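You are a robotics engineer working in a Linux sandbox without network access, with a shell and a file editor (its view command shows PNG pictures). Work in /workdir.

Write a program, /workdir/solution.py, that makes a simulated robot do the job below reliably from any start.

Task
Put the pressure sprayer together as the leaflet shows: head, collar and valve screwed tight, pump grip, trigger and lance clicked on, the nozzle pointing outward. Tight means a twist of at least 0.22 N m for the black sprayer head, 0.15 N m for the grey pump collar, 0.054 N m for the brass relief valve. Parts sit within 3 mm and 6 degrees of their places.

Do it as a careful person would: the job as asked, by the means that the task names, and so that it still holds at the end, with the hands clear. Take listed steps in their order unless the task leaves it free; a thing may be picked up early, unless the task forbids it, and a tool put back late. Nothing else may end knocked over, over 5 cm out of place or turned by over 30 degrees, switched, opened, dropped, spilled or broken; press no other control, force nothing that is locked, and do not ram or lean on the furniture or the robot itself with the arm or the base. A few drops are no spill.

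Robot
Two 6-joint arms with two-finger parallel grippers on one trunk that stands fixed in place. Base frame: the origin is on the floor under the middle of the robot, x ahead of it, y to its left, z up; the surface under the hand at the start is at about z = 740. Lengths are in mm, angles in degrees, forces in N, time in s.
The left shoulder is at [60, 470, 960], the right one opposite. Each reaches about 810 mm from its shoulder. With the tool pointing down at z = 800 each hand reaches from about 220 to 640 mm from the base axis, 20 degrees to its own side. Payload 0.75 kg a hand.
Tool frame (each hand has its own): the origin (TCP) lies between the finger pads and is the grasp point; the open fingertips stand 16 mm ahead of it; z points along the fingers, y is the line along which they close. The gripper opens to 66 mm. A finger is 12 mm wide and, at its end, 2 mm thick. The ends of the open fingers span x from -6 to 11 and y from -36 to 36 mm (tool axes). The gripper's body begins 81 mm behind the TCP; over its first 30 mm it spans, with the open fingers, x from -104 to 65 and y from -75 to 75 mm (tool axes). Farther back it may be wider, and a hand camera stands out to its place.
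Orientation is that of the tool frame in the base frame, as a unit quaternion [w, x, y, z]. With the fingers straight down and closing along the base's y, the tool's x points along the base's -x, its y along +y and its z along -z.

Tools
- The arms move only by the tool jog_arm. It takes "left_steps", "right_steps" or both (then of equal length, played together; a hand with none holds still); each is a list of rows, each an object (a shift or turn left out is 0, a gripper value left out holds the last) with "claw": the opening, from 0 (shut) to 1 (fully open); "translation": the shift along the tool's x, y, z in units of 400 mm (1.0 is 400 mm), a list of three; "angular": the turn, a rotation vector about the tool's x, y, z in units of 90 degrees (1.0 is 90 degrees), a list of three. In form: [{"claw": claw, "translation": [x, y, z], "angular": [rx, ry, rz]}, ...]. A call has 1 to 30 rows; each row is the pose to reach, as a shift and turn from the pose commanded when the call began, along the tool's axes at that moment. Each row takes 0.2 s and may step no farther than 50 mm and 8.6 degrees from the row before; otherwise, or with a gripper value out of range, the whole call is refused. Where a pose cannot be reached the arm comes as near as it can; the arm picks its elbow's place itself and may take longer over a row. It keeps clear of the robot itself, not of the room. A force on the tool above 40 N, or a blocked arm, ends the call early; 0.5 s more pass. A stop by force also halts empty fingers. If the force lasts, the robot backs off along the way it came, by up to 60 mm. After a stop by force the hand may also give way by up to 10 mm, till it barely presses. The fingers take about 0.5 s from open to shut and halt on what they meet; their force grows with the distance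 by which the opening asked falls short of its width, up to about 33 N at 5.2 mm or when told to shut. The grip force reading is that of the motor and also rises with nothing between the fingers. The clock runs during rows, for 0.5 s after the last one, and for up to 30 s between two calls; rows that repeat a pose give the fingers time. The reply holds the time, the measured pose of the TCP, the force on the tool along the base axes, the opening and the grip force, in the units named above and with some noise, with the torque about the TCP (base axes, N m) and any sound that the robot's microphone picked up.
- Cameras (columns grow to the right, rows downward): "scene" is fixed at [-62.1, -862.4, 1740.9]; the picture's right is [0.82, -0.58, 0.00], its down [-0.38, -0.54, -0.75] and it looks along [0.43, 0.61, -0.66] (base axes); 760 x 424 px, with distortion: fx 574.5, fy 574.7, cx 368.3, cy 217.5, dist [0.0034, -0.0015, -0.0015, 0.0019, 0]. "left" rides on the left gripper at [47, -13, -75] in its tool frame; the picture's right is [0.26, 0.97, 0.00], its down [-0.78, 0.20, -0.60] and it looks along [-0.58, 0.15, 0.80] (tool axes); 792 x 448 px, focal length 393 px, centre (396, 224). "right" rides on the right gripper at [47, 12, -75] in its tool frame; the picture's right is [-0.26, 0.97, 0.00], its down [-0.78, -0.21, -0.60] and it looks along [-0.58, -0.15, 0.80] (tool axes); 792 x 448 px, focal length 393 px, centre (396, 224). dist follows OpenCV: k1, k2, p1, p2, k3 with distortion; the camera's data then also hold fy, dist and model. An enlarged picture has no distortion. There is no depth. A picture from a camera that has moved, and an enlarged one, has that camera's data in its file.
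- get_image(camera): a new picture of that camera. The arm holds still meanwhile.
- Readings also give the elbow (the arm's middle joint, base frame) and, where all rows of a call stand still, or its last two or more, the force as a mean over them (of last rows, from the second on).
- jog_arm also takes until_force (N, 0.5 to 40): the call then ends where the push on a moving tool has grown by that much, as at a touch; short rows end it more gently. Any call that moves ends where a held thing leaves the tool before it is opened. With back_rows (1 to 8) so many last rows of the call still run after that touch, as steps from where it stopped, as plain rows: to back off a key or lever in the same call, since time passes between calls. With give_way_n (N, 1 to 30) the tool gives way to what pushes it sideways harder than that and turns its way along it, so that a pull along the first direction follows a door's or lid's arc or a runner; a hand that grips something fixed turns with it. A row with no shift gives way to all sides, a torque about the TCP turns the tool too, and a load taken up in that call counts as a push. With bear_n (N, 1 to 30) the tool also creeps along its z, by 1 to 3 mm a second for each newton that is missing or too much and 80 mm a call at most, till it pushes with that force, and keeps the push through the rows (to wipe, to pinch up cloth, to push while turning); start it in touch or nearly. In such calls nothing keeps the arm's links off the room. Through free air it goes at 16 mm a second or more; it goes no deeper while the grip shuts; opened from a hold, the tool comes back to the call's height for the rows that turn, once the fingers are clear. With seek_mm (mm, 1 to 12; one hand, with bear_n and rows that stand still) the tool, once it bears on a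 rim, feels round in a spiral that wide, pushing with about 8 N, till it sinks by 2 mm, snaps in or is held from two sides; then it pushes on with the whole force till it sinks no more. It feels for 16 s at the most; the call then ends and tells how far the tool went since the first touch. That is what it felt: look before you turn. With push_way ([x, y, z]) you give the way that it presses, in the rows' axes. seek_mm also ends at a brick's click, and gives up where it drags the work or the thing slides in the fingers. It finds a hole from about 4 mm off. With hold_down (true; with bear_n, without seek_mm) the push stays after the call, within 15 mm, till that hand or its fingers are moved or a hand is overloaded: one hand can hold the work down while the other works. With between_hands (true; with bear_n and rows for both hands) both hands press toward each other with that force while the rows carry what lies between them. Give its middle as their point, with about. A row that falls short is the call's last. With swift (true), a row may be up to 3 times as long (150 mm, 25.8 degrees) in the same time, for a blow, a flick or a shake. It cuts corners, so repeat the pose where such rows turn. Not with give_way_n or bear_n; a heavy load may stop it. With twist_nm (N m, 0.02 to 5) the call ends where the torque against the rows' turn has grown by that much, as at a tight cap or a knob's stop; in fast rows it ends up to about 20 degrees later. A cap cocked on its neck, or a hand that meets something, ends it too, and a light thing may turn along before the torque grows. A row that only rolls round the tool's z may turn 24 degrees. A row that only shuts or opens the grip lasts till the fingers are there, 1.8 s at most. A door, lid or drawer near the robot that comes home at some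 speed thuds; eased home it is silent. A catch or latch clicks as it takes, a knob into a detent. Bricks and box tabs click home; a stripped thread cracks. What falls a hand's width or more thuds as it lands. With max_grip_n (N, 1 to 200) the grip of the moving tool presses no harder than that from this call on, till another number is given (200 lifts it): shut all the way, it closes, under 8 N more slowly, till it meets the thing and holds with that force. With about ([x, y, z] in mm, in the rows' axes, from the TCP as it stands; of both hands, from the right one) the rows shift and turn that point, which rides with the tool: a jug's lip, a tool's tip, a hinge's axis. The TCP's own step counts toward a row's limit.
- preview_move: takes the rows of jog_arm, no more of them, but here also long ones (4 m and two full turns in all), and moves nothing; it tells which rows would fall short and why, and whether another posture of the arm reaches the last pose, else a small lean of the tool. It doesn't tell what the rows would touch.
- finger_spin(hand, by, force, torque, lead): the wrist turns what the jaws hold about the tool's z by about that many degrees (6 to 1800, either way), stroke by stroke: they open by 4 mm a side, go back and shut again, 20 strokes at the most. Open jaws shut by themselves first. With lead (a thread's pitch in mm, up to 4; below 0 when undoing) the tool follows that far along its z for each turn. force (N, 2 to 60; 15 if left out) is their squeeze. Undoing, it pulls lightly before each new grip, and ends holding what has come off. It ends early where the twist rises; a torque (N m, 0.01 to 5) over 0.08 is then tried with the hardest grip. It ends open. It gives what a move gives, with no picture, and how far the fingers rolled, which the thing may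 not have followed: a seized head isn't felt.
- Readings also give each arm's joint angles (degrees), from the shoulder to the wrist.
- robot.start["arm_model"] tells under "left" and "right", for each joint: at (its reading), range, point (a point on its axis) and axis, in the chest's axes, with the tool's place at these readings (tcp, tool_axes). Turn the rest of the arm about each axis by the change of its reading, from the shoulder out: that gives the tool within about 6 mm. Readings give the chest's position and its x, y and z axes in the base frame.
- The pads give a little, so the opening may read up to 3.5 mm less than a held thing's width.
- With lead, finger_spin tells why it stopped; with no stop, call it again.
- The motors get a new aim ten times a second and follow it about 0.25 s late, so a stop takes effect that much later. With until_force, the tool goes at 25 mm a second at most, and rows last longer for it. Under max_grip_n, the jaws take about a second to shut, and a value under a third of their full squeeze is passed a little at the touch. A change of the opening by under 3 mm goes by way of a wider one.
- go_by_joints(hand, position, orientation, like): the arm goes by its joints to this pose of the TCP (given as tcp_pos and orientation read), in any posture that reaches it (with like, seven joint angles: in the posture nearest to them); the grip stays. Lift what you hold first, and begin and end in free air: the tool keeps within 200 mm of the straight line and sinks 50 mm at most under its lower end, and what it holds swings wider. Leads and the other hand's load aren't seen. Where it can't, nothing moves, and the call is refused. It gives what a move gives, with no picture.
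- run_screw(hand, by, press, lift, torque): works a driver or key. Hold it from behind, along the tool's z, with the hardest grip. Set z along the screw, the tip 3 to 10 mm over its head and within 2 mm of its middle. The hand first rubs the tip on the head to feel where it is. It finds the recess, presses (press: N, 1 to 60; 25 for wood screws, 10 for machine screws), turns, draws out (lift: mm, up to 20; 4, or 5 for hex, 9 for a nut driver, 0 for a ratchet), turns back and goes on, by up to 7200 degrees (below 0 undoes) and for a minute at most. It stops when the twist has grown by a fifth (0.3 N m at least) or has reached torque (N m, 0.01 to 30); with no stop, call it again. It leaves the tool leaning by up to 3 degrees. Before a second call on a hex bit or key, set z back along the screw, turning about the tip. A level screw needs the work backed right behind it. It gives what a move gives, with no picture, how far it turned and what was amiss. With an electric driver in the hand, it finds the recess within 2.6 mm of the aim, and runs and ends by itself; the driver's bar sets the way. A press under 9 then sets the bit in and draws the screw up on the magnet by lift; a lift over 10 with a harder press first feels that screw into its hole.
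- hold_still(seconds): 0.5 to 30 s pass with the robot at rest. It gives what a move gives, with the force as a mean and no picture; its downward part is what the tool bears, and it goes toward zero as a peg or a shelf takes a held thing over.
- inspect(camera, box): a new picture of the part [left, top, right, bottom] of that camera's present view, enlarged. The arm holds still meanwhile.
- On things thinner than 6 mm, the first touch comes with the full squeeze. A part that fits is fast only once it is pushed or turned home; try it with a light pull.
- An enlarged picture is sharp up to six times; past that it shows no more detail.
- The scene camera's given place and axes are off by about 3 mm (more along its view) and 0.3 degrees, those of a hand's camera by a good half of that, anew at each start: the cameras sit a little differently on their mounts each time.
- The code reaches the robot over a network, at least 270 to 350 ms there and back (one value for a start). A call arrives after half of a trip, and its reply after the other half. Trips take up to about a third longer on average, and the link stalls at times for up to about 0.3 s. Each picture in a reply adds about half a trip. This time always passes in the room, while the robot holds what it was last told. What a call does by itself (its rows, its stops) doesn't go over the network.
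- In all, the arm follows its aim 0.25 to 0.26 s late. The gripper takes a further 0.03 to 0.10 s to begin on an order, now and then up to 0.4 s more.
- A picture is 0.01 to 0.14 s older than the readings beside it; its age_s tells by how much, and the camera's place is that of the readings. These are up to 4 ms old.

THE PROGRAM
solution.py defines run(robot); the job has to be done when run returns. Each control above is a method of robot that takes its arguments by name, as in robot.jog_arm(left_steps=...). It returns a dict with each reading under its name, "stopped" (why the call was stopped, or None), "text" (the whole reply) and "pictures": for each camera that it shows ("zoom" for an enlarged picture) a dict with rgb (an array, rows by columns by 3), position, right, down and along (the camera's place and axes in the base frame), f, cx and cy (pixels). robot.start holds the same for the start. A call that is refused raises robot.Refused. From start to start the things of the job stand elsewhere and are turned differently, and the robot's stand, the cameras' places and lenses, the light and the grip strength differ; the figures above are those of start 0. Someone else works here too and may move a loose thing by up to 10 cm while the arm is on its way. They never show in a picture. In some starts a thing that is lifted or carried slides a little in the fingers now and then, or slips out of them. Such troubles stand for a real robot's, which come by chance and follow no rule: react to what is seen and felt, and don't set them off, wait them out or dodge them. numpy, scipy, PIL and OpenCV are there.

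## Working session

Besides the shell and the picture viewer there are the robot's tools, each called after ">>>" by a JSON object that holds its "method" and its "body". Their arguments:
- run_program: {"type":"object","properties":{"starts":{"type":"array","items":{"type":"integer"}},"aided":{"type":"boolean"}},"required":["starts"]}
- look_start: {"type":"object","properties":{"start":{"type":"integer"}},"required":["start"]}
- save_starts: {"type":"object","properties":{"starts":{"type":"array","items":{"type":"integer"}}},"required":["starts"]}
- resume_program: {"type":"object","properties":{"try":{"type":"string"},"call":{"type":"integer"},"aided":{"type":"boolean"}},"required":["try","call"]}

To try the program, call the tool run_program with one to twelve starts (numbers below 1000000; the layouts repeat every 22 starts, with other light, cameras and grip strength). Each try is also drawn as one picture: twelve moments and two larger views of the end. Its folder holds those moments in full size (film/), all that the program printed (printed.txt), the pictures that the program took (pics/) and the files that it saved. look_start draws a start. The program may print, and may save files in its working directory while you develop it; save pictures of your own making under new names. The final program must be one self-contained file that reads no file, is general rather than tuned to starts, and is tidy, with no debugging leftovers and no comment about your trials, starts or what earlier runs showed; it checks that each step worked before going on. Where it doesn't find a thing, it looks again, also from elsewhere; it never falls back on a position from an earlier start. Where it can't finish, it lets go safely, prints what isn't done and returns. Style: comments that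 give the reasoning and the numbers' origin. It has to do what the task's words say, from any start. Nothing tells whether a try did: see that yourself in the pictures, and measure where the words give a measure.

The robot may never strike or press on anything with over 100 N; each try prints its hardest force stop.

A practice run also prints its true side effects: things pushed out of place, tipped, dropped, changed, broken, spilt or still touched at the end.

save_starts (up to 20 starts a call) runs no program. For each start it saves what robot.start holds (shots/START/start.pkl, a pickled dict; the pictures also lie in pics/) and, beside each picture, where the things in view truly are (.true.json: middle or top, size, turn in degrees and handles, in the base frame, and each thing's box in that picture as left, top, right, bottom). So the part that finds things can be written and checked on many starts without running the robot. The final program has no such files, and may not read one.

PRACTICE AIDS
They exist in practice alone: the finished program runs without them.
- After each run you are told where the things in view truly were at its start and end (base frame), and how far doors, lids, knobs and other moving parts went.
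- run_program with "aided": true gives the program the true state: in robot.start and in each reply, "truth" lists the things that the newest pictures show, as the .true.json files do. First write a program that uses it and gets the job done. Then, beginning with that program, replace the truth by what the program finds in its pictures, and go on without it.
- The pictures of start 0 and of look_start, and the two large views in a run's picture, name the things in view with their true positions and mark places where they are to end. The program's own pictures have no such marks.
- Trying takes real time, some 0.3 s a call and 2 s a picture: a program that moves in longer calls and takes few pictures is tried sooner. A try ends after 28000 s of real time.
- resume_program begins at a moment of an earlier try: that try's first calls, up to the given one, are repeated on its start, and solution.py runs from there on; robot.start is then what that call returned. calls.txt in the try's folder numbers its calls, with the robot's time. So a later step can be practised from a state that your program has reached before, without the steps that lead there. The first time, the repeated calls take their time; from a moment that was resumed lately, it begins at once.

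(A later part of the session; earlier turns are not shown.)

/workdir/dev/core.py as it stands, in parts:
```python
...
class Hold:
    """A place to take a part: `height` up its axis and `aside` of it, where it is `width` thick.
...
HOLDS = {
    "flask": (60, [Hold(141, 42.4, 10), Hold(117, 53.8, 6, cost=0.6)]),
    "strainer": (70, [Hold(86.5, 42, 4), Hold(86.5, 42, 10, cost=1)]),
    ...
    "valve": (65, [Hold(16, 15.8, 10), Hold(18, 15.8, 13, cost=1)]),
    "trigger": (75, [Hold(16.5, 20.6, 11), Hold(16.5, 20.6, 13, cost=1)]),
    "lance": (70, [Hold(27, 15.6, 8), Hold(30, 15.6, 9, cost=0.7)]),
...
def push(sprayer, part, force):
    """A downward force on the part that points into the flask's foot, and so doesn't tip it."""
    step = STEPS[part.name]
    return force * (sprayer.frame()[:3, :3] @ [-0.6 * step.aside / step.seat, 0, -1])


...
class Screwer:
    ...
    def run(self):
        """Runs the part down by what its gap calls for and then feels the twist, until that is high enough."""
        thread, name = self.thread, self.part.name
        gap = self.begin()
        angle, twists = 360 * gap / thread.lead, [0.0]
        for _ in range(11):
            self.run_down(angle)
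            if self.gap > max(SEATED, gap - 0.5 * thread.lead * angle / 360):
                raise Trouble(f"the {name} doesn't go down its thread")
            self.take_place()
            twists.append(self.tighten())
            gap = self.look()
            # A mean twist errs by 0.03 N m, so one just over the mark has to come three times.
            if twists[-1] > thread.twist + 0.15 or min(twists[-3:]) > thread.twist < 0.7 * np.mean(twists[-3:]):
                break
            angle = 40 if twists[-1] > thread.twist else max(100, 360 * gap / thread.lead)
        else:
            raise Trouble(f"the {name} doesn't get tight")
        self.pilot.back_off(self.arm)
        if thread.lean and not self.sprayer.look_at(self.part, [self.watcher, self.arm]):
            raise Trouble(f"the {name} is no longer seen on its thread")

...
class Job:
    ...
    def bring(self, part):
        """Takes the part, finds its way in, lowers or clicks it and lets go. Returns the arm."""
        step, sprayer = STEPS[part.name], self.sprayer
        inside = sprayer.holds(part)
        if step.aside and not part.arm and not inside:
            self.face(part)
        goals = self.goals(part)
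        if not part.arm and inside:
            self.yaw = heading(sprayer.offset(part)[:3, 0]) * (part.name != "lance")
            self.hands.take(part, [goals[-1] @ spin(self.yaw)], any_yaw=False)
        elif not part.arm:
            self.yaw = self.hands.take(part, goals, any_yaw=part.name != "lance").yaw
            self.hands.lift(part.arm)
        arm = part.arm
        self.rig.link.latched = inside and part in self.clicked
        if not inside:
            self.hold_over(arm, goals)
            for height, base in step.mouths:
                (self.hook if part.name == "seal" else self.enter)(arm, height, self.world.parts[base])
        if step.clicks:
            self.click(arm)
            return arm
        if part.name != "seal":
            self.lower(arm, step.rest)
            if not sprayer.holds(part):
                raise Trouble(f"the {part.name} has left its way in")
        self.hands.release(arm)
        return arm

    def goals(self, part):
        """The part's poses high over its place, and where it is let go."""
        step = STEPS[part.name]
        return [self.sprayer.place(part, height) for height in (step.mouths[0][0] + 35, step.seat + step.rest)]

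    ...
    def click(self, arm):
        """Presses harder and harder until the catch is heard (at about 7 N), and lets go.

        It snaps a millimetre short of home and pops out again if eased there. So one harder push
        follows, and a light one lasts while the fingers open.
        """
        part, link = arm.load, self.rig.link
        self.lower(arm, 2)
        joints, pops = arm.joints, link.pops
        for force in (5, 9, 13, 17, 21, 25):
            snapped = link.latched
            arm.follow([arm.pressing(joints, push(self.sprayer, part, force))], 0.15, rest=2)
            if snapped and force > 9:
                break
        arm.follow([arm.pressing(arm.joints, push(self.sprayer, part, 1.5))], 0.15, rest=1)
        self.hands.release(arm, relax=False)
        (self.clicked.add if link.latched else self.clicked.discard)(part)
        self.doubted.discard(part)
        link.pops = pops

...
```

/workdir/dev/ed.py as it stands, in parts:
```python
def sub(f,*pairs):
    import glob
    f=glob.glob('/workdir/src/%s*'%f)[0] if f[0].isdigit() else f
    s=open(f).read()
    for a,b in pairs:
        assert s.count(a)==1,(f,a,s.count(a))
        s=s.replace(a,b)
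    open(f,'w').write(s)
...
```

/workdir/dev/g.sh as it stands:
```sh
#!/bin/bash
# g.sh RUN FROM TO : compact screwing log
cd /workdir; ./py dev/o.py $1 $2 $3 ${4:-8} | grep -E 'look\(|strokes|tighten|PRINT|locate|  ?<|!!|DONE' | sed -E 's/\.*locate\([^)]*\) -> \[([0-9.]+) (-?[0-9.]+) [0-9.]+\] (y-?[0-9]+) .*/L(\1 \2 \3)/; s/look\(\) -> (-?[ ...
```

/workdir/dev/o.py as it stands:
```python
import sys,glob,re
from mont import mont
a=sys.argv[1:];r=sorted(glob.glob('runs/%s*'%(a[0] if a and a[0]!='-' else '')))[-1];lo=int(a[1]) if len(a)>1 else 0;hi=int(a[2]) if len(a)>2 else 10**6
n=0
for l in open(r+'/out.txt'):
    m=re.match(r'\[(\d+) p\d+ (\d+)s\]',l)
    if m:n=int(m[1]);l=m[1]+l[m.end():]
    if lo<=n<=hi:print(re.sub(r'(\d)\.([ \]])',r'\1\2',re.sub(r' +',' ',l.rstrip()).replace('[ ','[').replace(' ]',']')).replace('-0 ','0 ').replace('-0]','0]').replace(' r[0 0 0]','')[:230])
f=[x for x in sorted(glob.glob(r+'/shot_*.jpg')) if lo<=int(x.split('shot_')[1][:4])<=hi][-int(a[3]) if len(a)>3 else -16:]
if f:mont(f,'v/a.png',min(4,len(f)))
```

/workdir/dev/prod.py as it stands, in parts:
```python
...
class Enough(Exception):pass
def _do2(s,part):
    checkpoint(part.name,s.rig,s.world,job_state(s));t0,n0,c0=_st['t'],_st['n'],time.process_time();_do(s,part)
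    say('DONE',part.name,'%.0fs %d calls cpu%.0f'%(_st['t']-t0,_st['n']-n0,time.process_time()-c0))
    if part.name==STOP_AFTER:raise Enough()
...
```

View /workdir/v/a.png

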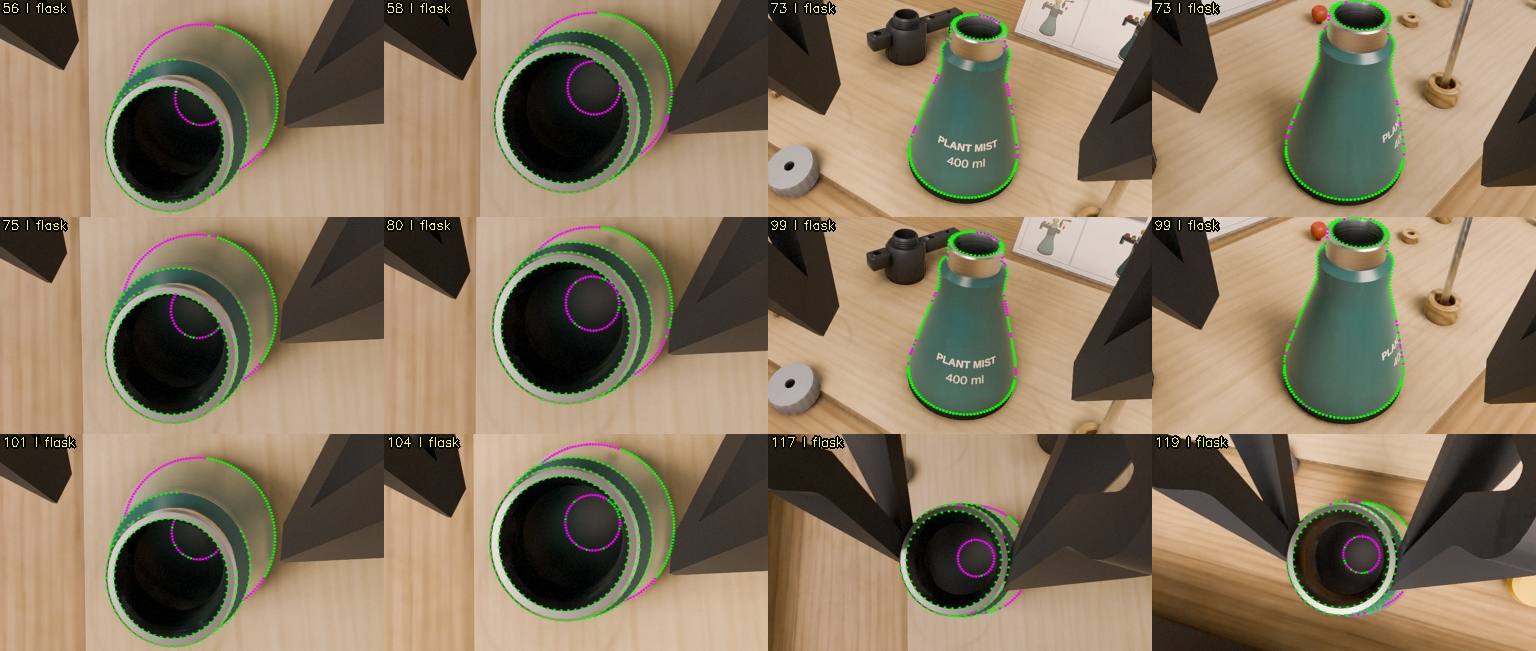

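```bash
cd /workdir && cat dev/tight.py; grep -n "CHECKPOINT valve\|DONE valve" runs/040_start129/out.txt; dev/g.sh 040_start129 640 1420 | cut -c1-170
```

```text
"""relative true yaw of each screwed part over its strokes"""
from replay import *
import re
for run in sorted(glob.glob('runs/%s*'%sys.argv[1])):
    L=load(run);txt=open(run+'/out.txt').read().splitlines();part=None;out={}
    for l in txt:
        m=re.match(r'\[(\d+) \S+ \S+\] \.*(.*)',l)
        if not m:continue
        c,s=int(m[1]),m[2]
        if s.startswith('CHECKPOINT'):part=s.split()[1]
        if part in('head','collar','valve'):
            o=out.setdefault(part,[])
            if s.startswith('turn_sprayer'):o.append('TS')
            if s.startswith('grasp('):o.clear()
            if s.startswith('strokes'):a=re.findall(r'[\d.]+',s.split(')')[0]);o.append('s%d'%(float(a[0])*(int(a[1]) if len(a)>1 else 1)))
            if s.startswith('tighten'):o.append('T'+s.split()[2])
            if s.startswith('look('):
                T=truths(L,c);o.append((T(part)['yaw']-T('flask' if part=='head' else 'head')['yaw'],T('flask')['yaw']))
    for p in sys.argv[2:] or out:
        prev=None;s=[]
        for x in out.get(p,[]):
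            if isinstance(x,tuple):
                if prev:s.append('[%d%s]'%((prev[0]-x[0]+15)%360-15,'' if abs((prev[1]-x[1]+15)%360-15)<4 else ' f%d'%((prev[1]-x[1]+15)%360-15)))
                prev=x
            else:s.append(x)
        T=truths(L);end=T(p)['yaw']-T('flask' if p=='head' else 'head')['yaw']
        if prev:print(run[-8:],p,' '.join(s[-12:]),'| later %d'%((prev[0]-end+180)%360-180))
360:[639 p1577 1091s] CHECKPOINT valve call 639
640:[1435 p2755 2165s] DONE valve 1074s 796 calls cpu43
 L(285.6 44.4 y118) L(285.5 44 y118) G3.73(z929 y-89 t0)
723 S40x4 M0.09 L(285.5 43.2 y118) G3.18(z929 y124 t0)
734 S40x4 M0.00 L(289.4 41.1 y114) G2.62(z928 y-22 t0)
745 S40x4 M0.08 L(289.4 39.8 y114) G2.07(z928 y-171 t0)
762 S40x4 M0.11 L(291 36.2 y114) G1.51(z927 y33 t0)
773 S40x4 M0.09 L(292.3 35.1 y114) G0.96(z926 y-116 t0)
785 S40x4 M0.10 L(293.5 32.7 y112) G0.40(z926 y92 t0)
795 S40x3 M0.07 L(296.2 28.9 y112) G0.00(z926 y-14 t0)
825 T0.01 L(297.4 28.2 y110) G0.00(z925 y-38 t0)
838 S40x2 M-0.01 L(297.8 27.8 y111) G0.00(z925 y-96 t0)
867 T0.13 L(298.3 26.7 y112) G0.00(z925 y-95 t0)
876 S40x1 M0.03 L(299.3 25.6 y111) G0.00(z925 y-96 t0)
905 T0.05 L(301.8 23.5 y113) G0.00(z925 y-94 t0)
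918 S40x2 M0.08 L(306.7 19.8 y107) G0.00(z925 y-100 t0)
949 T0.04 L(307.1 17.5 y109) G0.00(z925 y-98 t0)
959 S40x2 M0.05 L(311.8 11.8 y104) G0.00(z925 y-103 t0)
994 T0.04 L(313 9.2 y106) G0.00(z925 y-101 t0)
1005 S40x2 M0.02 L(315.8 5.8 y106) G0.00(z925 y-101 t0)
1034 T0.07 L(316.9 3.7 y108) G0.00(z925 y-99 t0)
1047 S40x1 M0.03 L(318.7 3.9 y106) G0.00(z925 y-101 t0)
1078 T0.05 L(321.2 3.2 y104) G0.00(z925 y-102 t0)
1088 S40x2 M0.04 L(323.1 -1.7 y101) G0.00(z925 y-106 t0)
1122 T0.13 L(323.2 -2 y100) G0.00(z925 y-107 t0)
1134 S40x1 M0.01 L(325.2 -4.7 y99) G0.00(z925 y-108 t0)
1165 T0.08 L(325.9 -5.7 y99) G0.00(z925 y-108 t0)
1179 S40x1 M0.10 L(327 -7.2 y97) G0.00(z925 y-110 t0)
1209 T0.05 L(327.4 -8.1 y96) G0.00(z925 y-110 t0)
1222 S40x2 M0.08 L(331.9 -14.7 y89) G0.00(z925 y-118 t0) cpu4
1252 T0.09 L(333.1 -18.4 y89) G0.00(z925 y-118 t0)
1256 PRINT valve: the valve doesn't get tight L(332.6 -19.7 y89) L(333.4 -19.5 y89) G-0.22(z925 y-118 t0)
1305 T0.05 L(333.6 -20 y87) G-0.22(z925 y-120 t0)
1317 S40x2 M0.07 L(341.1 -25.7 y74) G-0.22(z925 y-133 t0) cpu3
1347 T0.09 L(341.2 -27.1 y72) G-0.22(z925 y-135 t0)
1356 S40x1 M0.08 L(347.3 -32.4 y65) G-0.22(z925 y-142 t0)
1387 T0.11 L(347.7 -36.1 y65) G-0.22(z925 y-142 t0)
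1398 S40x1 M0.09 L(348.9 -37.6 y63) G-0.22(z925 y-144 t0)
```

```bash
cd /workdir && cat > /tmp/e1.py <<'EOF'
from ed import *
sub('90',("""        goals = self.goals(part)
        if not part.arm and inside:""","""        goals = self.goals(part)
        self.rig.link.latched = inside and part in self.clicked
        if not part.arm and inside:"""),
("""        arm = part.arm
        self.rig.link.latched = inside and part in self.clicked
""","""        arm = part.arm
"""),
("push(self.sprayer, part, 1.5)","push(self.sprayer, part, 4)"))
sub('65',("Hold(141, 42.4, 10), Hold(117","Hold(144, 42.4, 10), Hold(117"),
("""[Hold(16.5, 20.6, 11), Hold(16.5, 20.6, 13, cost=1)]""","""[Hold(17.2, 20.6, 11), Hold(17.2, 20.6, 13, cost=1)]"""))
sub('85',("360 * gap / thread.lead, [0.0]","360 * gap / thread.lead, [0.0, 0.0]"),
("""            # A mean twist errs by 0.03 N m, so one just over the mark has to come three times.
            if twists[-1] > thread.twist + 0.15 or min(twists[-3:]) > thread.twist < 0.7 * np.mean(twists[-3:]):""",
"""            # One stroke's twist errs by 0.03 N m, so near the mark the mean of three has to clear it.
            if twists[-1] > thread.twist + 0.15 or np.mean(twists[-3:]) > 1.4 * thread.twist:"""))
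EOF
./py /tmp/e1.py && sed -i 's/^def _do2(s,part):/def _do2(s,part,**k):/; s/time.process_time();_do(s,part)/time.process_time();_do(s,part,**k)/' dev/prod.py && cat src/10_geometry.py src/20_solids.py && sed -n 1,49p src/25_parts.py
```

```text
"""Puts the pressure sprayer together."""
import contextlib
import functools
import itertools
import re

import cv2
import numpy as np
from scipy.spatial import ConvexHull
from scipy.spatial.transform import Rotation

TABLE_Z, BOARD_THICKNESS = 740.0, 9.0
UP = np.array([0.0, 0.0, 1.0])
SIDES = ("left", "right")


class Trouble(Exception):
    """A step did not work; the message says what was seen or felt."""


class NoWay(Trouble):
    """A move was not begun, because it is out of reach or something is in the way."""


class Lost(Exception):
    """The job can't be finished."""


# --------------------------------------------------------------------------------------
# Poses: 4 x 4 matrices in mm. A twist is a rotation vector (rad) and a shift (mm).
# --------------------------------------------------------------------------------------

def pose(rotation=None, position=(0, 0, 0)):
    result = np.eye(4)
    if rotation is not None:
        result[:3, :3] = rotation
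    result[:3, 3] = position
    return result


def shift(x=0.0, y=0.0, z=0.0):
    return pose(position=(x, y, z))


def inverse(frame):
    return pose(frame[:3, :3].T, -frame[:3, :3].T @ frame[:3, 3])


def carry(frame, points):
    """Points given in a frame, expressed in that frame's parent."""
    return np.asarray(points, float) @ frame[:3, :3].T + frame[:3, 3]


def turn(vector):
    return Rotation.from_rotvec(vector).as_matrix()


def turn_vector(rotation):
    return Rotation.from_matrix(rotation).as_rotvec()


def turn_x(angle):
    c, s = np.cos(angle), np.sin(angle)
    return np.array([[1, 0, 0], [0, c, -s], [0, s, c]])


def turn_y(angle):
    c, s = np.cos(angle), np.sin(angle)
    return np.array([[c, 0, s], [0, 1, 0], [-s, 0, c]])


def turn_z(angle):
    c, s = np.cos(angle), np.sin(angle)
    return np.array([[c, -s, 0], [s, c, 0], [0, 0, 1]])


def spin(degrees):
    return pose(turn_z(np.radians(degrees)))


def twist_pose(twist):
    return pose(turn(twist[:3]), twist[3:6])


def pose_twist(frame):
    return np.r_[turn_vector(frame[:3, :3]), frame[:3, 3]]


def spread(degrees, mm):
    """Standard deviations of a twist; each argument is one number or one for each axis."""
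    return np.r_[np.radians(degrees) * np.ones(3), mm * np.ones(3)]


def norm(vectors):
    return np.linalg.norm(vectors, axis=-1)


def unit(vectors):
    return vectors / np.maximum(norm(vectors), 1e-12)[..., None]


def wrap(degrees):
    return (degrees + 180) % 360 - 180


def angle_between(a, b):
    return np.degrees(np.arccos(np.clip(np.dot(a, b), -1, 1)))


def swing(a, b):
    """The smallest rotation that takes the unit vector a to b."""
    axis = np.cross(a, b)
    if norm(axis) < 1e-9:
        axis = np.cross(a, np.roll(a, 1) + [0.3, 0.2, 0.1])
    return turn(unit(axis) * np.radians(angle_between(a, b)))


def heading(vector):
    return np.degrees(np.arctan2(vector[1], vector[0]))


def blend(a, b, share):
    rotation = a[:3, :3] @ turn(share * turn_vector(a[:3, :3].T @ b[:3, :3]))
    return pose(rotation, a[:3, 3] + share * (b[:3, 3] - a[:3, 3]))


def tool_axes(azimuth, pitch, roll=0.0):
    """The tool heads along `azimuth`, `pitch` below level; at roll 0 its camera hangs below."""
    azimuth, pitch, roll = np.radians([azimuth, pitch, roll])
    return turn_z(azimuth) @ turn_y(pitch + np.pi / 2) @ turn_z(roll)


def nearest_point(origins, directions):
    """The point closest to several rays, and how well the rays cross (0 = parallel)."""
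    across = np.eye(3) - directions[:, :, None] * directions[:, None, :]
    total = across.sum(0) + 1e-9 * np.eye(3)
    point = np.linalg.solve(total, np.einsum("nij,nj->i", across, origins))
    return point, np.linalg.eigvalsh(total)[0]


# --------------------------------------------------------------------------------------
# Solids. Each tells its distance from points, which points it hides from an eye, and the
# edges that the eye sees on it: rows of point, tangent and outward normal (0 on a crease).
# --------------------------------------------------------------------------------------

SKIN = 0.03     # edge points stand this far off their solid, so that it doesn't hide them


def spaced(length, step):
    """Evenly spaced shares of a length, about `step` apart."""
    count = max(1, round(length / step))
    return (np.arange(count)[:, None] + 0.5) / count


def edge_rows(points, tangent, outward):
    return np.stack(np.broadcast_arrays(points, tangent, outward), axis=1)


class Lathe:
    """A turned solid; the outline runs anticlockwise round its section, as (radius, height)."""

    def __init__(self, *outline):
        self.corners = np.array(outline, float)
        self.sides = np.roll(self.corners, -1, axis=0) - self.corners
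        self.normals = unit(self.sides[:, ::-1] * [1, -1])
        self.real = (self.corners[:, 0] > 0) | (self.sides[:, 0] != 0)     # the axis is no surface

    def distance(self, points):
        offset = np.c_[norm(points[:, :2]), points[:, 2]][:, None] - self.corners
        share = np.clip((offset * self.sides).sum(2) / (self.sides ** 2).sum(1), 0, 1)
        gap = norm(offset - share[..., None] * self.sides)[:, self.real].min(1)
        spans = (offset[..., 1] > 0) != (offset[..., 1] > self.sides[:, 1])
        crossings = spans & ((offset * self.normals).sum(2) * self.normals[:, 0] < 0)
        return np.where(crossings.sum(1) % 2, -gap, gap)

    def hides(self, points, eye):
        """Each side is part of the cone a r + b z = c; a ray meets it where a quadratic is zero."""
        corners, sides, normals = self.corners[self.real], self.sides[self.real], self.normals[self.real]
        (a, b), ray = normals.T, eye - points
        flat = [(u[:, :2] * v[:, :2]).sum(1, keepdims=True) for u, v in ((ray, ray), (ray, points), (points, points))]
        rest, climb = (normals * corners).sum(1) - b * points[:, 2:], b * ray[:, 2:]
        square, half = a * a * flat[0] - climb ** 2, a * a * flat[1] + climb * rest
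        root = half ** 2 * (1 + 1e-12) - square * (a * a * flat[2] - rest ** 2)
        with np.errstate(invalid="ignore", divide="ignore"):
            t = (np.array([-1, 1])[:, None, None] * np.sqrt(root) - half) / square
            radius = np.sqrt(abs(flat[0] * t * t + 2 * flat[1] * t + flat[2])) - corners[:, 0]
            height = points[:, 2:] + t * ray[:, 2:] - corners[:, 1]
            share = (radius * sides[:, 0] + height * sides[:, 1]) / (sides ** 2).sum(1)
            met = (t > 0) & (t < 1) & (share >= 0) & (share <= 1) & (abs(a * radius + b * height) < 0.01)
        return met.any(axis=(0, 2))

    @staticmethod
    def circle(radius, step):
        angle = 2 * np.pi * spaced(2 * np.pi * radius, step)
        return np.c_[np.cos(angle), np.sin(angle), 0 * angle]

    def surface(self, step):
        spots = [corner + share * side for corner, side in zip(self.corners[self.real], self.sides[self.real])
                 for share in np.linspace(0, 1, int(norm(side) / step) + 1, endpoint=False)]
        return np.vstack([self.circle(radius, step) * radius + UP * height for radius, height in spots])

    def edges(self, eye, step):
        rows = [np.zeros((0, 3, 3))]
        for corner, side, normal, before in zip(self.corners, self.sides, self.normals, np.roll(self.normals, 1, 0)):
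            bend = np.degrees(np.arctan2(before[0] * normal[1] - before[1] * normal[0], before @ normal))
            if corner[0] > 0:
                radial = self.circle(corner[0], step)
                points = radial * corner[0] + UP * corner[1]
                faces = [radial * n[0] + UP * n[1] for n in (before, normal)]
                facing = sum(((eye - points) * face).sum(1) > 0 for face in faces)
                outline, crease = (facing == 1) & (bend > 0), (facing == 2) & (abs(bend) > 60)
                outward = unit(faces[0] + faces[1])
                rows.append(edge_rows(points + SKIN * outward, np.cross(UP, radial),
                                      outward * outline[:, None])[outline | crease])
            # The two lines along which the view grazes this side.
            needed, possible = normal @ corner - normal[1] * eye[2], normal[0] * norm(eye[:2])
            if abs(needed) < possible:
                spots = corner + spaced(norm(side), step) * side + SKIN * normal
                for angle in np.arctan2(eye[1], eye[0]) + np.array([-1, 1]) * np.arccos(needed / possible):
                    plane = np.array([[np.cos(angle), np.sin(angle), 0], UP])
                    rows.append(edge_rows(spots @ plane, unit(side) @ plane, normal @ plane))
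        return np.vstack(rows)


class Hull:
    """The convex solid round some points."""

    def __init__(self, points):
        hull = ConvexHull(points)
        self.planes = np.unique(hull.equations.round(6), axis=0)
        face, corner = np.nonzero(hull.neighbors > np.arange(hull.nsimplex)[:, None])
        faces = hull.equations[np.c_[face, hull.neighbors[face, corner]], :3]
        ends = hull.points[hull.simplices[face[:, None], (corner[:, None] + [1, 2]) % 3]]
        flatness = (faces[:, 0] * faces[:, 1]).sum(1)
        real = flatness < 0.9999
        self.faces, self.ends, self.sharp = faces[real], ends[real], flatness[real] < 0.5

    def distance(self, points):
        """Exact beside a face, and too small (so on the safe side) beyond an edge."""
        return (points @ self.planes[:, :3].T + self.planes[:, 3]).max(1)

    def hides(self, points, eye, margin=0.0):
        height = points @ self.planes[:, :3].T + self.planes[:, 3] - margin
        climb = (eye - points) @ self.planes[:, :3].T + 1e-12
        t = -height / climb
        return np.where(climb < 0, t, 0).max(1, initial=0) < np.where(climb > 0, t, 1).min(1, initial=1)

    def surface(self, step):
        points = np.vstack([a + spaced(norm(b - a), step) * (b - a) for a, b in self.ends] + list(self.ends))
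        return points[np.unique((2 * points / step).round(), axis=0, return_index=True)[1]]

    def edges(self, eye, step):
        facing = (np.einsum("nij,nj->ni", self.faces, eye - self.ends[:, 0]) > 0).sum(1)
        long = norm(self.ends[:, 1] - self.ends[:, 0]) > step / 2
        rows = [np.zeros((0, 3, 3))]
        for i in np.flatnonzero(long & ((facing == 1) | (facing == 2) & self.sharp)):
            (a, b), outward = self.ends[i], unit(self.faces[i].sum(0))
            rows.append(edge_rows(a + spaced(norm(b - a), step) * (b - a) + SKIN * outward, unit(b - a),
                                  outward * (facing[i] == 1)))
        return np.vstack(rows)


class Mouth:
    """The rim of an upright hole in some other solid: an edge to see, and nothing more."""

    def __init__(self, middle, radius):
        self.middle, self.radius = middle + SKIN * UP, radius

    def distance(self, points):
        return norm(points - self.middle)

    def hides(self, points, eye):
        return np.zeros(len(points), bool)

    def surface(self, step):
        return self.middle[None]

    def edges(self, eye, step):
        radial = Lathe.circle(self.radius, step / 2)
        return edge_rows(self.middle + self.radius * radial, np.cross(UP, radial), 0.0)


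class Placed:
    """A solid set into a frame."""

    def __init__(self, solid, frame):
        self.solid, self.frame, self.back = solid, frame, inverse(frame)

    def distance(self, points):
        return self.solid.distance(carry(self.back, points))

    def hides(self, points, eye, **options):
        return self.solid.hides(carry(self.back, points), carry(self.back, eye), **options)

    def surface(self, step):
        return carry(self.frame, self.solid.surface(step))

    def edges(self, eye, step):
        rows = self.solid.edges(carry(self.back, eye), step) @ self.frame[:3, :3].T
        rows[:, 0] += self.frame[:3, 3]
        return rows


class Union:
    """Several solids as one."""

    def __init__(self, *solids):
        self.solids = solids

    def distance(self, points):
        return np.min([solid.distance(points) for solid in self.solids], axis=0)

    def hides(self, points, eye, **options):
        return np.any([solid.hides(points, eye, **options) for solid in self.solids], axis=0)

    def surface(self, step):
        return np.vstack([solid.surface(step) for solid in self.solids])

    def edges(self, eye, step):
        return np.vstack([solid.edges(eye, step) for solid in self.solids])


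def block(x, y, z, rounding=0.0):
    """A box between the given limits, its edges rounded."""
    corners = np.array(list(itertools.product(*[(low + rounding, high - rounding) for low, high in (x, y, z)])))
    ways = unit(np.array(list(itertools.product((-1.0, 0.0, 1.0), repeat=3))))
    return Hull((corners[:, None] + rounding * ways).reshape(-1, 3))


def tube(start, end, radius):
    way = np.subtract(end, start)
    solid = Lathe((0, 0), (radius, 0), (radius, norm(way)), (0, norm(way)))
    return Placed(solid, pose(swing(UP, unit(way)), start))


def loft(*sections):
    """The convex solid through rectangles, each given as z, x from, x to, y from, y to."""
    return Hull([(x, y, z) for z, *limits in sections for x in limits[:2] for y in limits[2:]])


# --------------------------------------------------------------------------------------
# The things on the table
# --------------------------------------------------------------------------------------

class Thing:
    """A rigid thing. `local` is its pose in the base frame or, while an arm holds it, in the tool's."""

    def __init__(self, name, shape, colour=None, turned=True):
        self.name, self.shape, self.colour = name, shape, colour
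        self.turned = turned        # looks the same all round its axis
        self.local = self.arm = None
        self.skin = shape.surface(6.0)
        self.middle = (self.skin.min(0) + self.skin.max(0)) / 2
        self.radius = norm(self.skin - self.middle).max()

    @property
    def pose(self):
        return self.local if self.arm is None else self.arm.tool @ self.local

    @property
    def centre(self):
        return carry(self.pose, self.middle)

    def pose_in(self, view):
        return self.local if self.arm is None else view.tools[self.arm.side] @ self.local

    def probes(self):
        """Some points in the thing, and some in the air close round it."""
        points = np.random.default_rng(0).uniform(self.skin.min(0) - 10, self.skin.max(0) + 10, (4000, 3))
        around = Hull(self.skin).distance(points)
        return points[self.shape.distance(points) < 0][:150], points[(around > 3) & (around < 10)][:150]

    @functools.cache
    def rests(self, steadiness):
        """The poses in which the thing rests on z = 0, with its middle over the origin, and to which
        it comes back when it is tilted by `steadiness` degrees."""
        most = 90 if self.name == "seal" else 180       # the seal is alike on both sides
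        tilts = [turn_x(np.radians(tilt)) @ turn_z(np.radians(roll)) for tilt in range(0, most + 1, 2)
                 for roll in ([0] if self.turned or tilt % 180 == 0 else range(0, 360, 5))]
        ups = np.array(tilts)[:, 2]
        grid = np.array(list(itertools.product(*np.linspace(self.skin.min(0), self.skin.max(0), 30).T)))
        mass_centre = grid[self.shape.distance(grid) < 0].mean(0)
        heights = ((mass_centre - self.skin[ConvexHull(self.skin).vertices]) @ ups.T).max(0)
        frames = [spin(yaw) @ pose(tilt) @ shift(*-self.middle) for tilt, height in zip(tilts, heights)
                  if height <= heights[ups @ tilt[2] > np.cos(np.radians(steadiness + 0.1))].min()
                  for yaw in ([0] if self.turned and abs(tilt[2, 2]) > 0.99 else range(0, 360, 15))]
        return [shift(z=-carry(frame, self.skin)[:, 2].min()) @ frame for frame in frames]
```

```bash
cd /workdir && cat src/40_camera.py src/50_fitting.py
```

```text
# --------------------------------------------------------------------------------------
# Cameras and their calibration
# --------------------------------------------------------------------------------------

def camera_frame(picture):
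    axes = np.c_[picture["right"], picture["down"], picture["along"]]
    return pose(Rotation.from_matrix(axes).as_matrix(), picture["position"])


class View:
    """A picture without distortion, the true pose of its camera and where the hands were."""

    def __init__(self, rig, camera, picture):
        self.camera, self.rgb = camera, np.ascontiguousarray(picture["rgb"], np.uint8)
        self.focal, self.centre = picture["f"], np.array([picture["cx"], picture["cy"]]) - 0.5
        if "dist" in picture:
            lens, ideal = (np.array([[self.focal, 0, self.centre[0]], [0, fy, self.centre[1]], [0, 0, 1]])
                           for fy in (picture["fy"], self.focal))
            self.rgb = cv2.undistort(self.rgb, lens, np.array(picture["dist"], float), None, ideal)
        self.given = camera_frame(picture)
        self.joints = {side: arm.picture_joints(picture) if side == camera else arm.joints
                       for side, arm in rig.arms.items()}
        self.widths = {side: arm.width for side, arm in rig.arms.items()}
        self.place(rig)

    def place(self, rig):
        self.frame = rig.camera_pose(self, rig.errors_of(self.camera))
        self.tools = {side: arm.tool_at(self.joints[side]) for side, arm in rig.arms.items()}
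        self.robot = Union(*[(arm.fingers if side == self.camera else arm.body)(self.joints[side], self.widths[side])
                             for side, arm in rig.arms.items()])

    def project(self, points):
        """Pixels and depths of points in the base frame."""
        local = (np.asarray(points, float) - self.frame[:3, 3]) @ self.frame[:3, :3]
        depth = np.maximum(local[..., 2], 1e-3)
        return local[..., :2] / depth[..., None] * self.focal + self.centre, depth

    def rays(self, pixels):
        flat = (np.atleast_2d(pixels) - self.centre) / self.focal
        return unit(np.c_[flat, np.ones(len(flat))]) @ self.frame[:3, :3].T

    def shows(self, pixels, border=0):
        size = np.array(self.rgb.shape[1::-1]) - 1
        return np.all((pixels >= border) & (pixels <= size - border), axis=-1)

    def sample(self, points, grain):
        """The colours at these points, smoothed to about `grain` mm."""
        pixels, depth = self.project(points)
        pixels = np.clip(pixels, 0, np.array(self.rgb.shape[1::-1]) - 1).reshape(len(points), -1, 2)
        blur = 0.6 * max(1.0, grain * self.focal / np.median(depth))
        low = np.maximum(pixels.min(axis=(0, 1)) - 3 * blur - 1, 0).astype(int)
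        high = (pixels.max(axis=(0, 1)) + 3 * blur + 2).astype(int)
        patch = cv2.GaussianBlur(self.rgb[low[1]:high[1], low[0]:high[0]].astype(np.float32), (0, 0), blur)
        return cv2.remap(patch, (pixels - low).astype(np.float32), None, cv2.INTER_LINEAR).reshape(points.shape)


class Rig:
    """Both arms and the three cameras, in one common frame."""

    def __init__(self, robot):
        self.link = Link(robot)
        self.arms = {side: Arm(self.link, side) for side in SIDES}
        self.scene_errors = np.zeros(6)
        self.first = {name: View(self, name, picture) for name, picture in robot.start["pictures"].items()}

    def other(self, arm):
        return self.arms["left" if arm.side == "right" else "right"]

    def errors_of(self, camera):
        return self.scene_errors if camera == "scene" else self.arms[camera].errors

    def camera_pose(self, view, errors):
        if view.camera == "scene":
            return view.given @ twist_pose(errors)
        return self.arms[view.camera].camera_at(view.joints[view.camera], errors)

    def look(self, camera):
        return View(self, camera, self.link.call("get_image", camera=camera)["pictures"][camera])

    def zoom(self, camera, points, margin=10.0):
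        """An enlarged picture of the points with `margin` mm round them; None if out of sight."""
        whole = self.first[camera]
        if camera != "scene":
            whole.joints[camera] = self.arms[camera].joints
        whole.place(self)
        pixels, depth = whole.project(np.atleast_2d(points))
        inside = whole.shows(pixels)
        if not inside.any():
            return None
        pixels, pad = pixels[inside], (margin * whole.focal / depth[inside])[:, None]
        low, high = (pixels - pad).min(0), (pixels + pad).max(0)
        size = np.array(whole.rgb.shape[1::-1])
        half = size / 2 * np.clip(((high - low) / size).max(), 1 / 6, 1)    # sharp up to six times
        middle = np.clip((low + high) / 2, half, size - half)
        box = [int(round(edge)) for edge in np.r_[middle - half, middle + half]]
        return View(self, camera, self.link.call("inspect", camera=camera, box=box)["pictures"]["zoom"])


def find_features(view):
    """SIFT points on wood grain and print. The robot is dark and moves, so dark areas are left out."""
    grey = cv2.cvtColor(view.rgb, cv2.COLOR_RGB2GRAY)
    dark = (grey < 0.5 * np.percentile(grey, 75)).astype(np.uint8)
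    dark = cv2.dilate(cv2.erode(dark, np.ones((13, 13))), np.ones((29, 29)))
    points, traits = cv2.SIFT_create(1500, contrastThreshold=0.008, edgeThreshold=15).detectAndCompute(grey, 1 - dark)
    if len(points) < 2:
        return np.zeros((2, 2)), np.zeros((2, 128), np.float32)
    # OpenCV's SIFT reports its points a quarter of a pixel too far right and down.
    return np.array([p.pt for p in points]) - 0.25, np.sqrt(traits / traits.sum(1, keepdims=True))


def track_features(views):
    """Lists of (view index, pixel), one for each spot that several views show."""
    features = [find_features(view) for view in views]
    leader = {}

    def root(key):
        while leader.setdefault(key, key) != key:
            key = leader[key]
        return key

    for i, j in itertools.combinations(range(len(views)), 2):
        if views[i].camera == views[j].camera == "scene":
            continue
        likeness = features[i][1] @ features[j][1].T
        rows, best = np.arange(len(likeness)), likeness.argmax(1)
        mutual = likeness.max(0)[best] == likeness[rows, best]
        gap = 1 - likeness[rows, best]
        likeness[rows, best] = 0
        mine = np.flatnonzero(mutual & (gap < 0.6 * (1 - likeness.max(1))))     # Lowe's ratio, squared
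        if len(mine) < 12:
            continue
        flat = [(features[k][0][index] - views[k].centre) / views[k].focal
                for k, index in ((i, mine), (j, best[mine]))]
        agree = cv2.findEssentialMat(*flat, np.eye(3), cv2.USAC_MAGSAC, 0.999, 1 / 400)[1]
        if agree is not None and agree.sum() >= 10:
            for index in mine[agree[:, 0] > 0]:
                leader[root((i, index))] = root((j, best[index]))
    tracks = {}
    for i, index in list(leader):
        tracks.setdefault(root((i, index)), []).append((i, features[i][0][index]))
    return [track for track in tracks.values() if len({i for i, _ in track}) == len(track)]


def cross_matrix(vectors):
    return np.cross(np.eye(3), vectors[:, None, :])


def calibrate(rig, views):
    """Bundle adjustment: finds the arms' and cameras' errors that make all pictures agree.

    Returns the number of sightings that fit, for each camera, and the spots that were seen.
    """
    points, sightings = [], []
    for track in track_features(views):
        origins = np.array([views[i].frame[:3, 3] for i, _ in track])
        rays = np.vstack([views[i].rays(pixel) for i, pixel in track])
        point, crossing = nearest_point(origins, rays)
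        # Raw readings may be 6 degrees and more off, so only gross mismatches go out here.
        if crossing > 0.03 and -100 < point[2] - TABLE_Z < 350 and norm(unit(point - origins) - rays).max() < 0.2:
            sightings += [(i, len(points), *pixel) for i, pixel in track]
            points.append(point)
    if len(points) < 50:
        return dict.fromkeys(rig.first, 0), np.zeros((0, 3))
    points, sightings = np.array(points), np.array(sightings)
    in_view, of_point = sightings[:, :2].T.astype(int)
    seen = ((sightings[:, 2:] - np.array([view.centre for view in views])[in_view])
            / np.array([view.focal for view in views])[in_view, None])
    # How far each error is expected to go, from the task's figures.
    arm_spread = np.r_[np.radians([1, 1, 1, 4, 4, 4]), spread(0.2, 1.7), spread(0.4, 2.0)]
    prior = np.r_[arm_spread, arm_spread, spread(0.3, np.array([3, 3, 6]))] ** -2.0
    columns = {"left": slice(0, 18), "right": slice(18, 36), "scene": slice(36, 42)}
    noise = 0.5 / 393       # half a pixel of a hand camera
    for tolerance in np.r_[np.geomspace(60, 1.5, 14), [1.5] * 4]:
        frames, slopes = np.array([view.frame for view in views]), np.zeros((len(views), 6, 42))
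        for view, slope in zip(views, slopes):
            errors, back = rig.errors_of(view.camera), inverse(view.frame)
            slope[:, columns[view.camera]] = np.transpose(
                [pose_twist(back @ rig.camera_pose(view, errors + nudge)) / 1e-5
                 for nudge in 1e-5 * np.eye(len(errors))])
        axes = frames[in_view, :3, :3]
        local = np.einsum("ni,nij->nj", points[of_point] - frames[in_view, :3, 3], axes)
        miss = (local[:, :2] / local[:, 2:] - seen) / noise
        weight = 1 / np.sqrt(1 + (norm(miss) / tolerance) ** 2)
        lens = np.zeros((len(local), 2, 3))
        lens[:, 0, 0] = lens[:, 1, 1] = 1
        lens[:, :, 2] = -local[:, :2] / local[:, 2:]
        lens *= (weight / local[:, 2] / noise)[:, None, None]
        by_point = lens @ axes.transpose(0, 2, 1)
        by_error = np.concatenate([lens @ cross_matrix(local), -lens], 2) @ slopes[in_view]
        # Normal equations with the points eliminated; the last column is the right-hand side.
        rest = np.concatenate([by_error, (miss * weight[:, None])[:, :, None]], 2)
        own, mixed = np.tile(1e-4 * np.eye(3), (len(points), 1, 1)), np.zeros((len(points), 3, 43))
        np.add.at(own, of_point, by_point.transpose(0, 2, 1) @ by_point)
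        np.add.at(mixed, of_point, by_point.transpose(0, 2, 1) @ rest)
        solved = np.linalg.solve(own, mixed)
        rest = rest.reshape(-1, 43)
        reduced = rest.T @ rest - mixed.reshape(-1, 43).T @ solved.reshape(-1, 43)
        now = np.concatenate([rig.errors_of(camera) for camera in columns])
        step = -np.linalg.solve(reduced[:42, :42] + np.diag(prior), reduced[:42, 42] + prior * now)
        points -= solved @ np.r_[step, 1]
        for camera, part in columns.items():
            rig.errors_of(camera)[:] += step[part]
        for view in views:
            view.place(rig)
    fits = norm(miss) < 2
    cameras = np.array([view.camera for view in views])[in_view]
    return {camera: fits[cameras == camera].sum() for camera in columns}, points[np.bincount(of_point, fits) >= 2]


def level(rig, views, points, heights):
    """Turns and lifts the common frame so that most of these points come to their known heights."""
    middle, over = np.median(points, axis=0), points[:, 2] - heights
    terms, plane = np.c_[points[:, :2] - middle[:2], np.ones(len(points))], np.r_[0, 0, np.median(over)]
    for tolerance in np.geomspace(8, 0.7, 20):
        weight = 1 / (1 + ((over - terms @ plane) / tolerance) ** 2)
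        plane = np.linalg.lstsq(terms * weight[:, None], over * weight, rcond=None)[0]
    change = pose(swing(unit(np.r_[-plane[:2], 1]), UP), middle) @ shift(*-middle) @ shift(z=-plane[2])
    for arm in rig.arms.values():
        arm.errors[12:] = pose_twist(shift(*-arm.shoulder) @ change @ arm.foot(arm.errors) @ shift(*arm.shoulder))
    given = rig.first["scene"].given
    rig.scene_errors[:] = pose_twist(inverse(given) @ change @ given @ twist_pose(rig.scene_errors))
    for view in views:
        view.place(rig)


# Where the left hand goes to look over the table (the right one mirrors it): x, y, z, azimuth,
# pitch and roll. The poses exercise every joint, and stay 70 mm above the tallest part.
SURVEY = [(330, 480, 1050, 0, 95, 0), (500, 430, 990, -40, 100, 0), (470, 330, 1040, -30, 62, -10),
          (520, 150, 980, -35, 58, -15), (430, 200, 985, -30, 95, 80), (330, 230, 1060, -10, 85, 10),
          (330, 40, 1040, -15, 70, 0), (330, 40, 975, -55, 92, -110), (380, 90, 990, -50, 92, 30),
          (270, 200, 1000, -65, 62, -15), (240, 330, 1080, -30, 82, -10)]
PARKED = (300, 600, 1060, 20, 90, 0)
SCENE_DETAILS = [(800, -150, 860), (520, 250, 750), (520, -250, 750)]   # the leaflet and the table's halves


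def mirrored(arm, x, y, z, azimuth, pitch, roll):
    mirror = np.sign(arm.shoulder[1])
    return pose(tool_axes(azimuth * mirror, pitch, roll * mirror), (x, y * mirror, z))


# --------------------------------------------------------------------------------------
# Fitting the things' edges to pictures
# --------------------------------------------------------------------------------------

CAMERA_PLAY = {"left": 0.5, "right": 0.5, "scene": 1.0}     # mm left over after the calibration
CANDIDATES = 5                                              # picture edges kept for each model point


def in_sight(view, points, things):
    """Which points the view shows, hidden neither by these things nor by the robot."""
    eye = view.frame[:3, 3]
    pixels, depth = view.project(points)
    seen = view.shows(pixels, 2) & (depth > 15)
    if not seen.any():
        return seen
    rays = points - eye
    for thing in things:
        if thing.local is not None:
            frame = thing.pose_in(view)
            towards = carry(frame, thing.middle) - eye
            share = np.clip(rays @ towards / (rays ** 2).sum(1), 0, 1)
            near = seen & (norm(share[:, None] * rays - towards) < thing.radius + 1)
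            if near.any():
                seen[near] = ~Placed(thing.shape, frame).hides(points[near], eye)
    if seen.any():
        seen[seen] = ~view.robot.hides(points[seen], eye, margin=0.8)
    return seen


class Sighting:
    """One thing's visible edge points in one view, and the picture's edges within `reach` of each.

    offsets, strengths: how far along its normal (mm) each candidate lies, and how clear it is.
    slopes: how a point moves along its normal with the thing's twist about its middle.
    normals: those normals in the base frame.
    """

    def __init__(self, view, thing, things, reach):
        frame = thing.pose_in(view)
        eye = view.frame[:3, 3]
        grain = max(norm(carry(frame, thing.middle) - eye) / view.focal, reach / 24, 0.1)   # mm a pixel
        self.view, self.thing, self.grain = view, thing, grain
        rows = Placed(thing.shape, frame).edges(eye, max(2.5 * grain, min(thing.radius / 30, 8 * grain), 0.7))
        rows = rows[in_sight(view, rows[:, 0], things)]
        normals = np.cross(unit(rows[:, 0] - eye), rows[:, 1])
        rows, normals = rows[norm(normals) > 0.25], unit(normals[norm(normals) > 0.25])
        outward = (normals * rows[:, 2]).sum(1)
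        self.points, self.normals = rows[:, 0], np.where(outward[:, None] < 0, -normals, normals)
        self.outline = outward != 0
        self.weights = np.where(self.outline, 1.0, 0.6)
        arms, ways = carry(inverse(frame), self.points) - thing.middle, self.normals @ frame[:3, :3]
        self.slopes = np.c_[np.cross(arms, ways), ways]
        self.offsets = self.strengths = np.zeros((0, CANDIDATES))
        if len(rows):
            self.search(max(int(reach / grain) + 2, 5))

    def search(self, count):
        view, grain = self.view, self.grain
        sideways = np.cross(self.normals, unit(self.points - view.frame[:3, 3]))
        steps, lanes = np.arange(-count - 2, count + 3) * grain, np.arange(-2, 3) * grain
        spots = (self.points[:, None, None] + steps[:, None] * self.normals[:, None, None]
                 + lanes[:, None, None] * sideways[:, None, None])
        strip = view.sample(spots, grain)                       # point, lane, step, colour
        tone = np.log(strip + 14)       # contrast counts by ratio, except in the noise of the darkest tones
        line = tone.mean(1)
        across = norm(line[:, 2:] - line[:, :-2])
        along = norm(tone[:, 3:].mean(1) - tone[:, :2].mean(1))[:, 1:-1] * 2 / 3
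        before, here, after = across[:, :-2], across[:, 1:-1], across[:, 2:]
        clear = here ** 2 / (here ** 2 + 0.07 ** 2 + 6 * along[:, 1:-1] ** 2) * (here / (here + 0.1)) ** 0.5
        clear *= (here > before) & (here >= after)
        offsets = steps[2:-2] + grain * np.clip((after - before) / (4 * here - 2 * after - 2 * before + 1e-9), -1, 1)
        best = np.argsort(-clear * np.exp(-(offsets / steps[-1]) ** 2 / 2), axis=1)[:, :CANDIDATES]
        self.offsets, self.strengths = (np.take_along_axis(a, best, 1) for a in (offsets, clear))

    def matches(self):
        """For each point, from 0 to 1: whether a clear edge lies on it."""
        return (self.strengths * np.exp(-self.offsets ** 2 / (2 * max(0.4, self.grain) ** 2))).max(1, initial=0)


class Fit:
    """Moves things until their edges lie on those in the views.

    `doubts` gives for each thing the spread of its twist about its middle, in its own axes.
    The first view's camera is taken as true; the others may shift by their play.
    Afterwards `quality` is each thing's share of matched edge, and `sureness` its covariance.
    """

    def __init__(self, views, doubts, things):
        self.views, self.movers = [view for view in views if view is not None], list(doubts)
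        self.things = [thing for thing in things if thing not in doubts] + self.movers
        plays = [np.full(3, CAMERA_PLAY[view.camera] if i else 0.01) for i, view in enumerate(self.views)]
        self.spreads = np.concatenate([np.maximum(doubts[thing], 1e-4) for thing in self.movers] + plays)
        self.state, self.random = np.zeros(len(self.spreads)), np.random.default_rng(0)
        self.origins = [thing.local for thing in self.movers], [view.frame for view in self.views]
        reach = max(2.5 * norm(doubts[thing] * np.repeat([thing.radius / 2, 1], 3)) / 1.7 for thing in self.movers)
        reach = min(reach, 16.0) + 1.5
        try:
            while reach > 1.6:
                self.improve(reach, tries=48)
                reach /= 2
            self.improve(1.2, tries=1)
            self.sightings = self.look(1.2)
        finally:
            for view, frame in zip(self.views, self.origins[1]):
                view.frame = frame
        self.quality, self.sureness = {}, {}
        for i, thing in enumerate(self.movers):
            own = [s for s in self.sightings if s.thing is thing]
            self.quality[thing] = sum(s.matches() @ s.weights for s in own) / (sum(s.weights.sum() for s in own) + 5)
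            self.sureness[thing] = self.covariance[6 * i:6 * i + 6, 6 * i:6 * i + 6]

    def look(self, reach):
        return [Sighting(view, thing, self.things, reach) for view in self.views for thing in self.movers]

    def improve(self, reach, tries):
        """Robust least squares from several random beginnings at once; the best end is kept."""
        sightings, blocks = self.look(reach), []
        for s in sightings:
            blocks.append(np.zeros((len(s.points), len(self.state))))
            thing, view = 6 * self.movers.index(s.thing), 6 * len(self.movers) + 3 * self.views.index(s.view)
            blocks[-1][:, thing:thing + 6], blocks[-1][:, view:view + 3] = s.slopes, -s.normals
        slopes = np.vstack(blocks)
        offsets = np.vstack([s.offsets for s in sightings]).T[:, None].astype(np.float32)
        strengths = np.vstack([s.strengths * s.weights[:, None] for s in sightings]).T[:, None].astype(np.float32)
        finest = np.concatenate([np.full(len(s.points), max(0.25, 0.7 * s.grain)) for s in sightings])
        prior = self.spreads ** -2.0
        steps = self.random.normal(size=(tries, len(prior))) * self.spreads * 1.3
        steps[0] = 0
        steps /= np.maximum(1, np.sqrt(((steps @ slopes.T) ** 2).sum(1) / (len(slopes) + 1)) * 2.5 / reach)[:, None]
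        for width in np.geomspace(reach / 3, max(reach / 12, 0.25), 8):
            variance = (np.maximum(width, finest) ** 2).astype(np.float32)
            misses = offsets - (steps @ slopes.T).astype(np.float32)
            likely = strengths * np.exp(np.maximum(-misses ** 2 / (2 * variance), -30))
            total = likely.sum(0) + 0.15                # the chance that the true edge isn't seen
            trust = 0.15 / variance / total             # neighbouring points err together
            pull = (trust * (likely * misses).sum(0)) @ slopes - prior * (self.state + steps)
            curvature = (slopes.T * (trust * likely.sum(0))[:, None]) @ slopes + np.diag(prior)
            steps = steps + 1.3 * np.linalg.solve(curvature, pull[..., None])[..., 0]
        merit = 0.15 * np.log(likely.max(0, initial=0) + 0.15).sum(1) - (self.state + steps) ** 2 @ prior / 2
        self.state = self.state + steps[merit.argmax()]
        self.covariance = np.linalg.inv(curvature[merit.argmax()])
        twists, shifts = np.split(self.state, [6 * len(self.movers)])
        for thing, origin, twist in zip(self.movers, self.origins[0], twists.reshape(-1, 6)):
            thing.local = origin @ shift(*thing.middle) @ twist_pose(twist) @ shift(*-thing.middle)
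        for view, origin, offset in zip(self.views, self.origins[1], shifts.reshape(-1, 3)):
            view.frame = shift(*offset) @ origin
```

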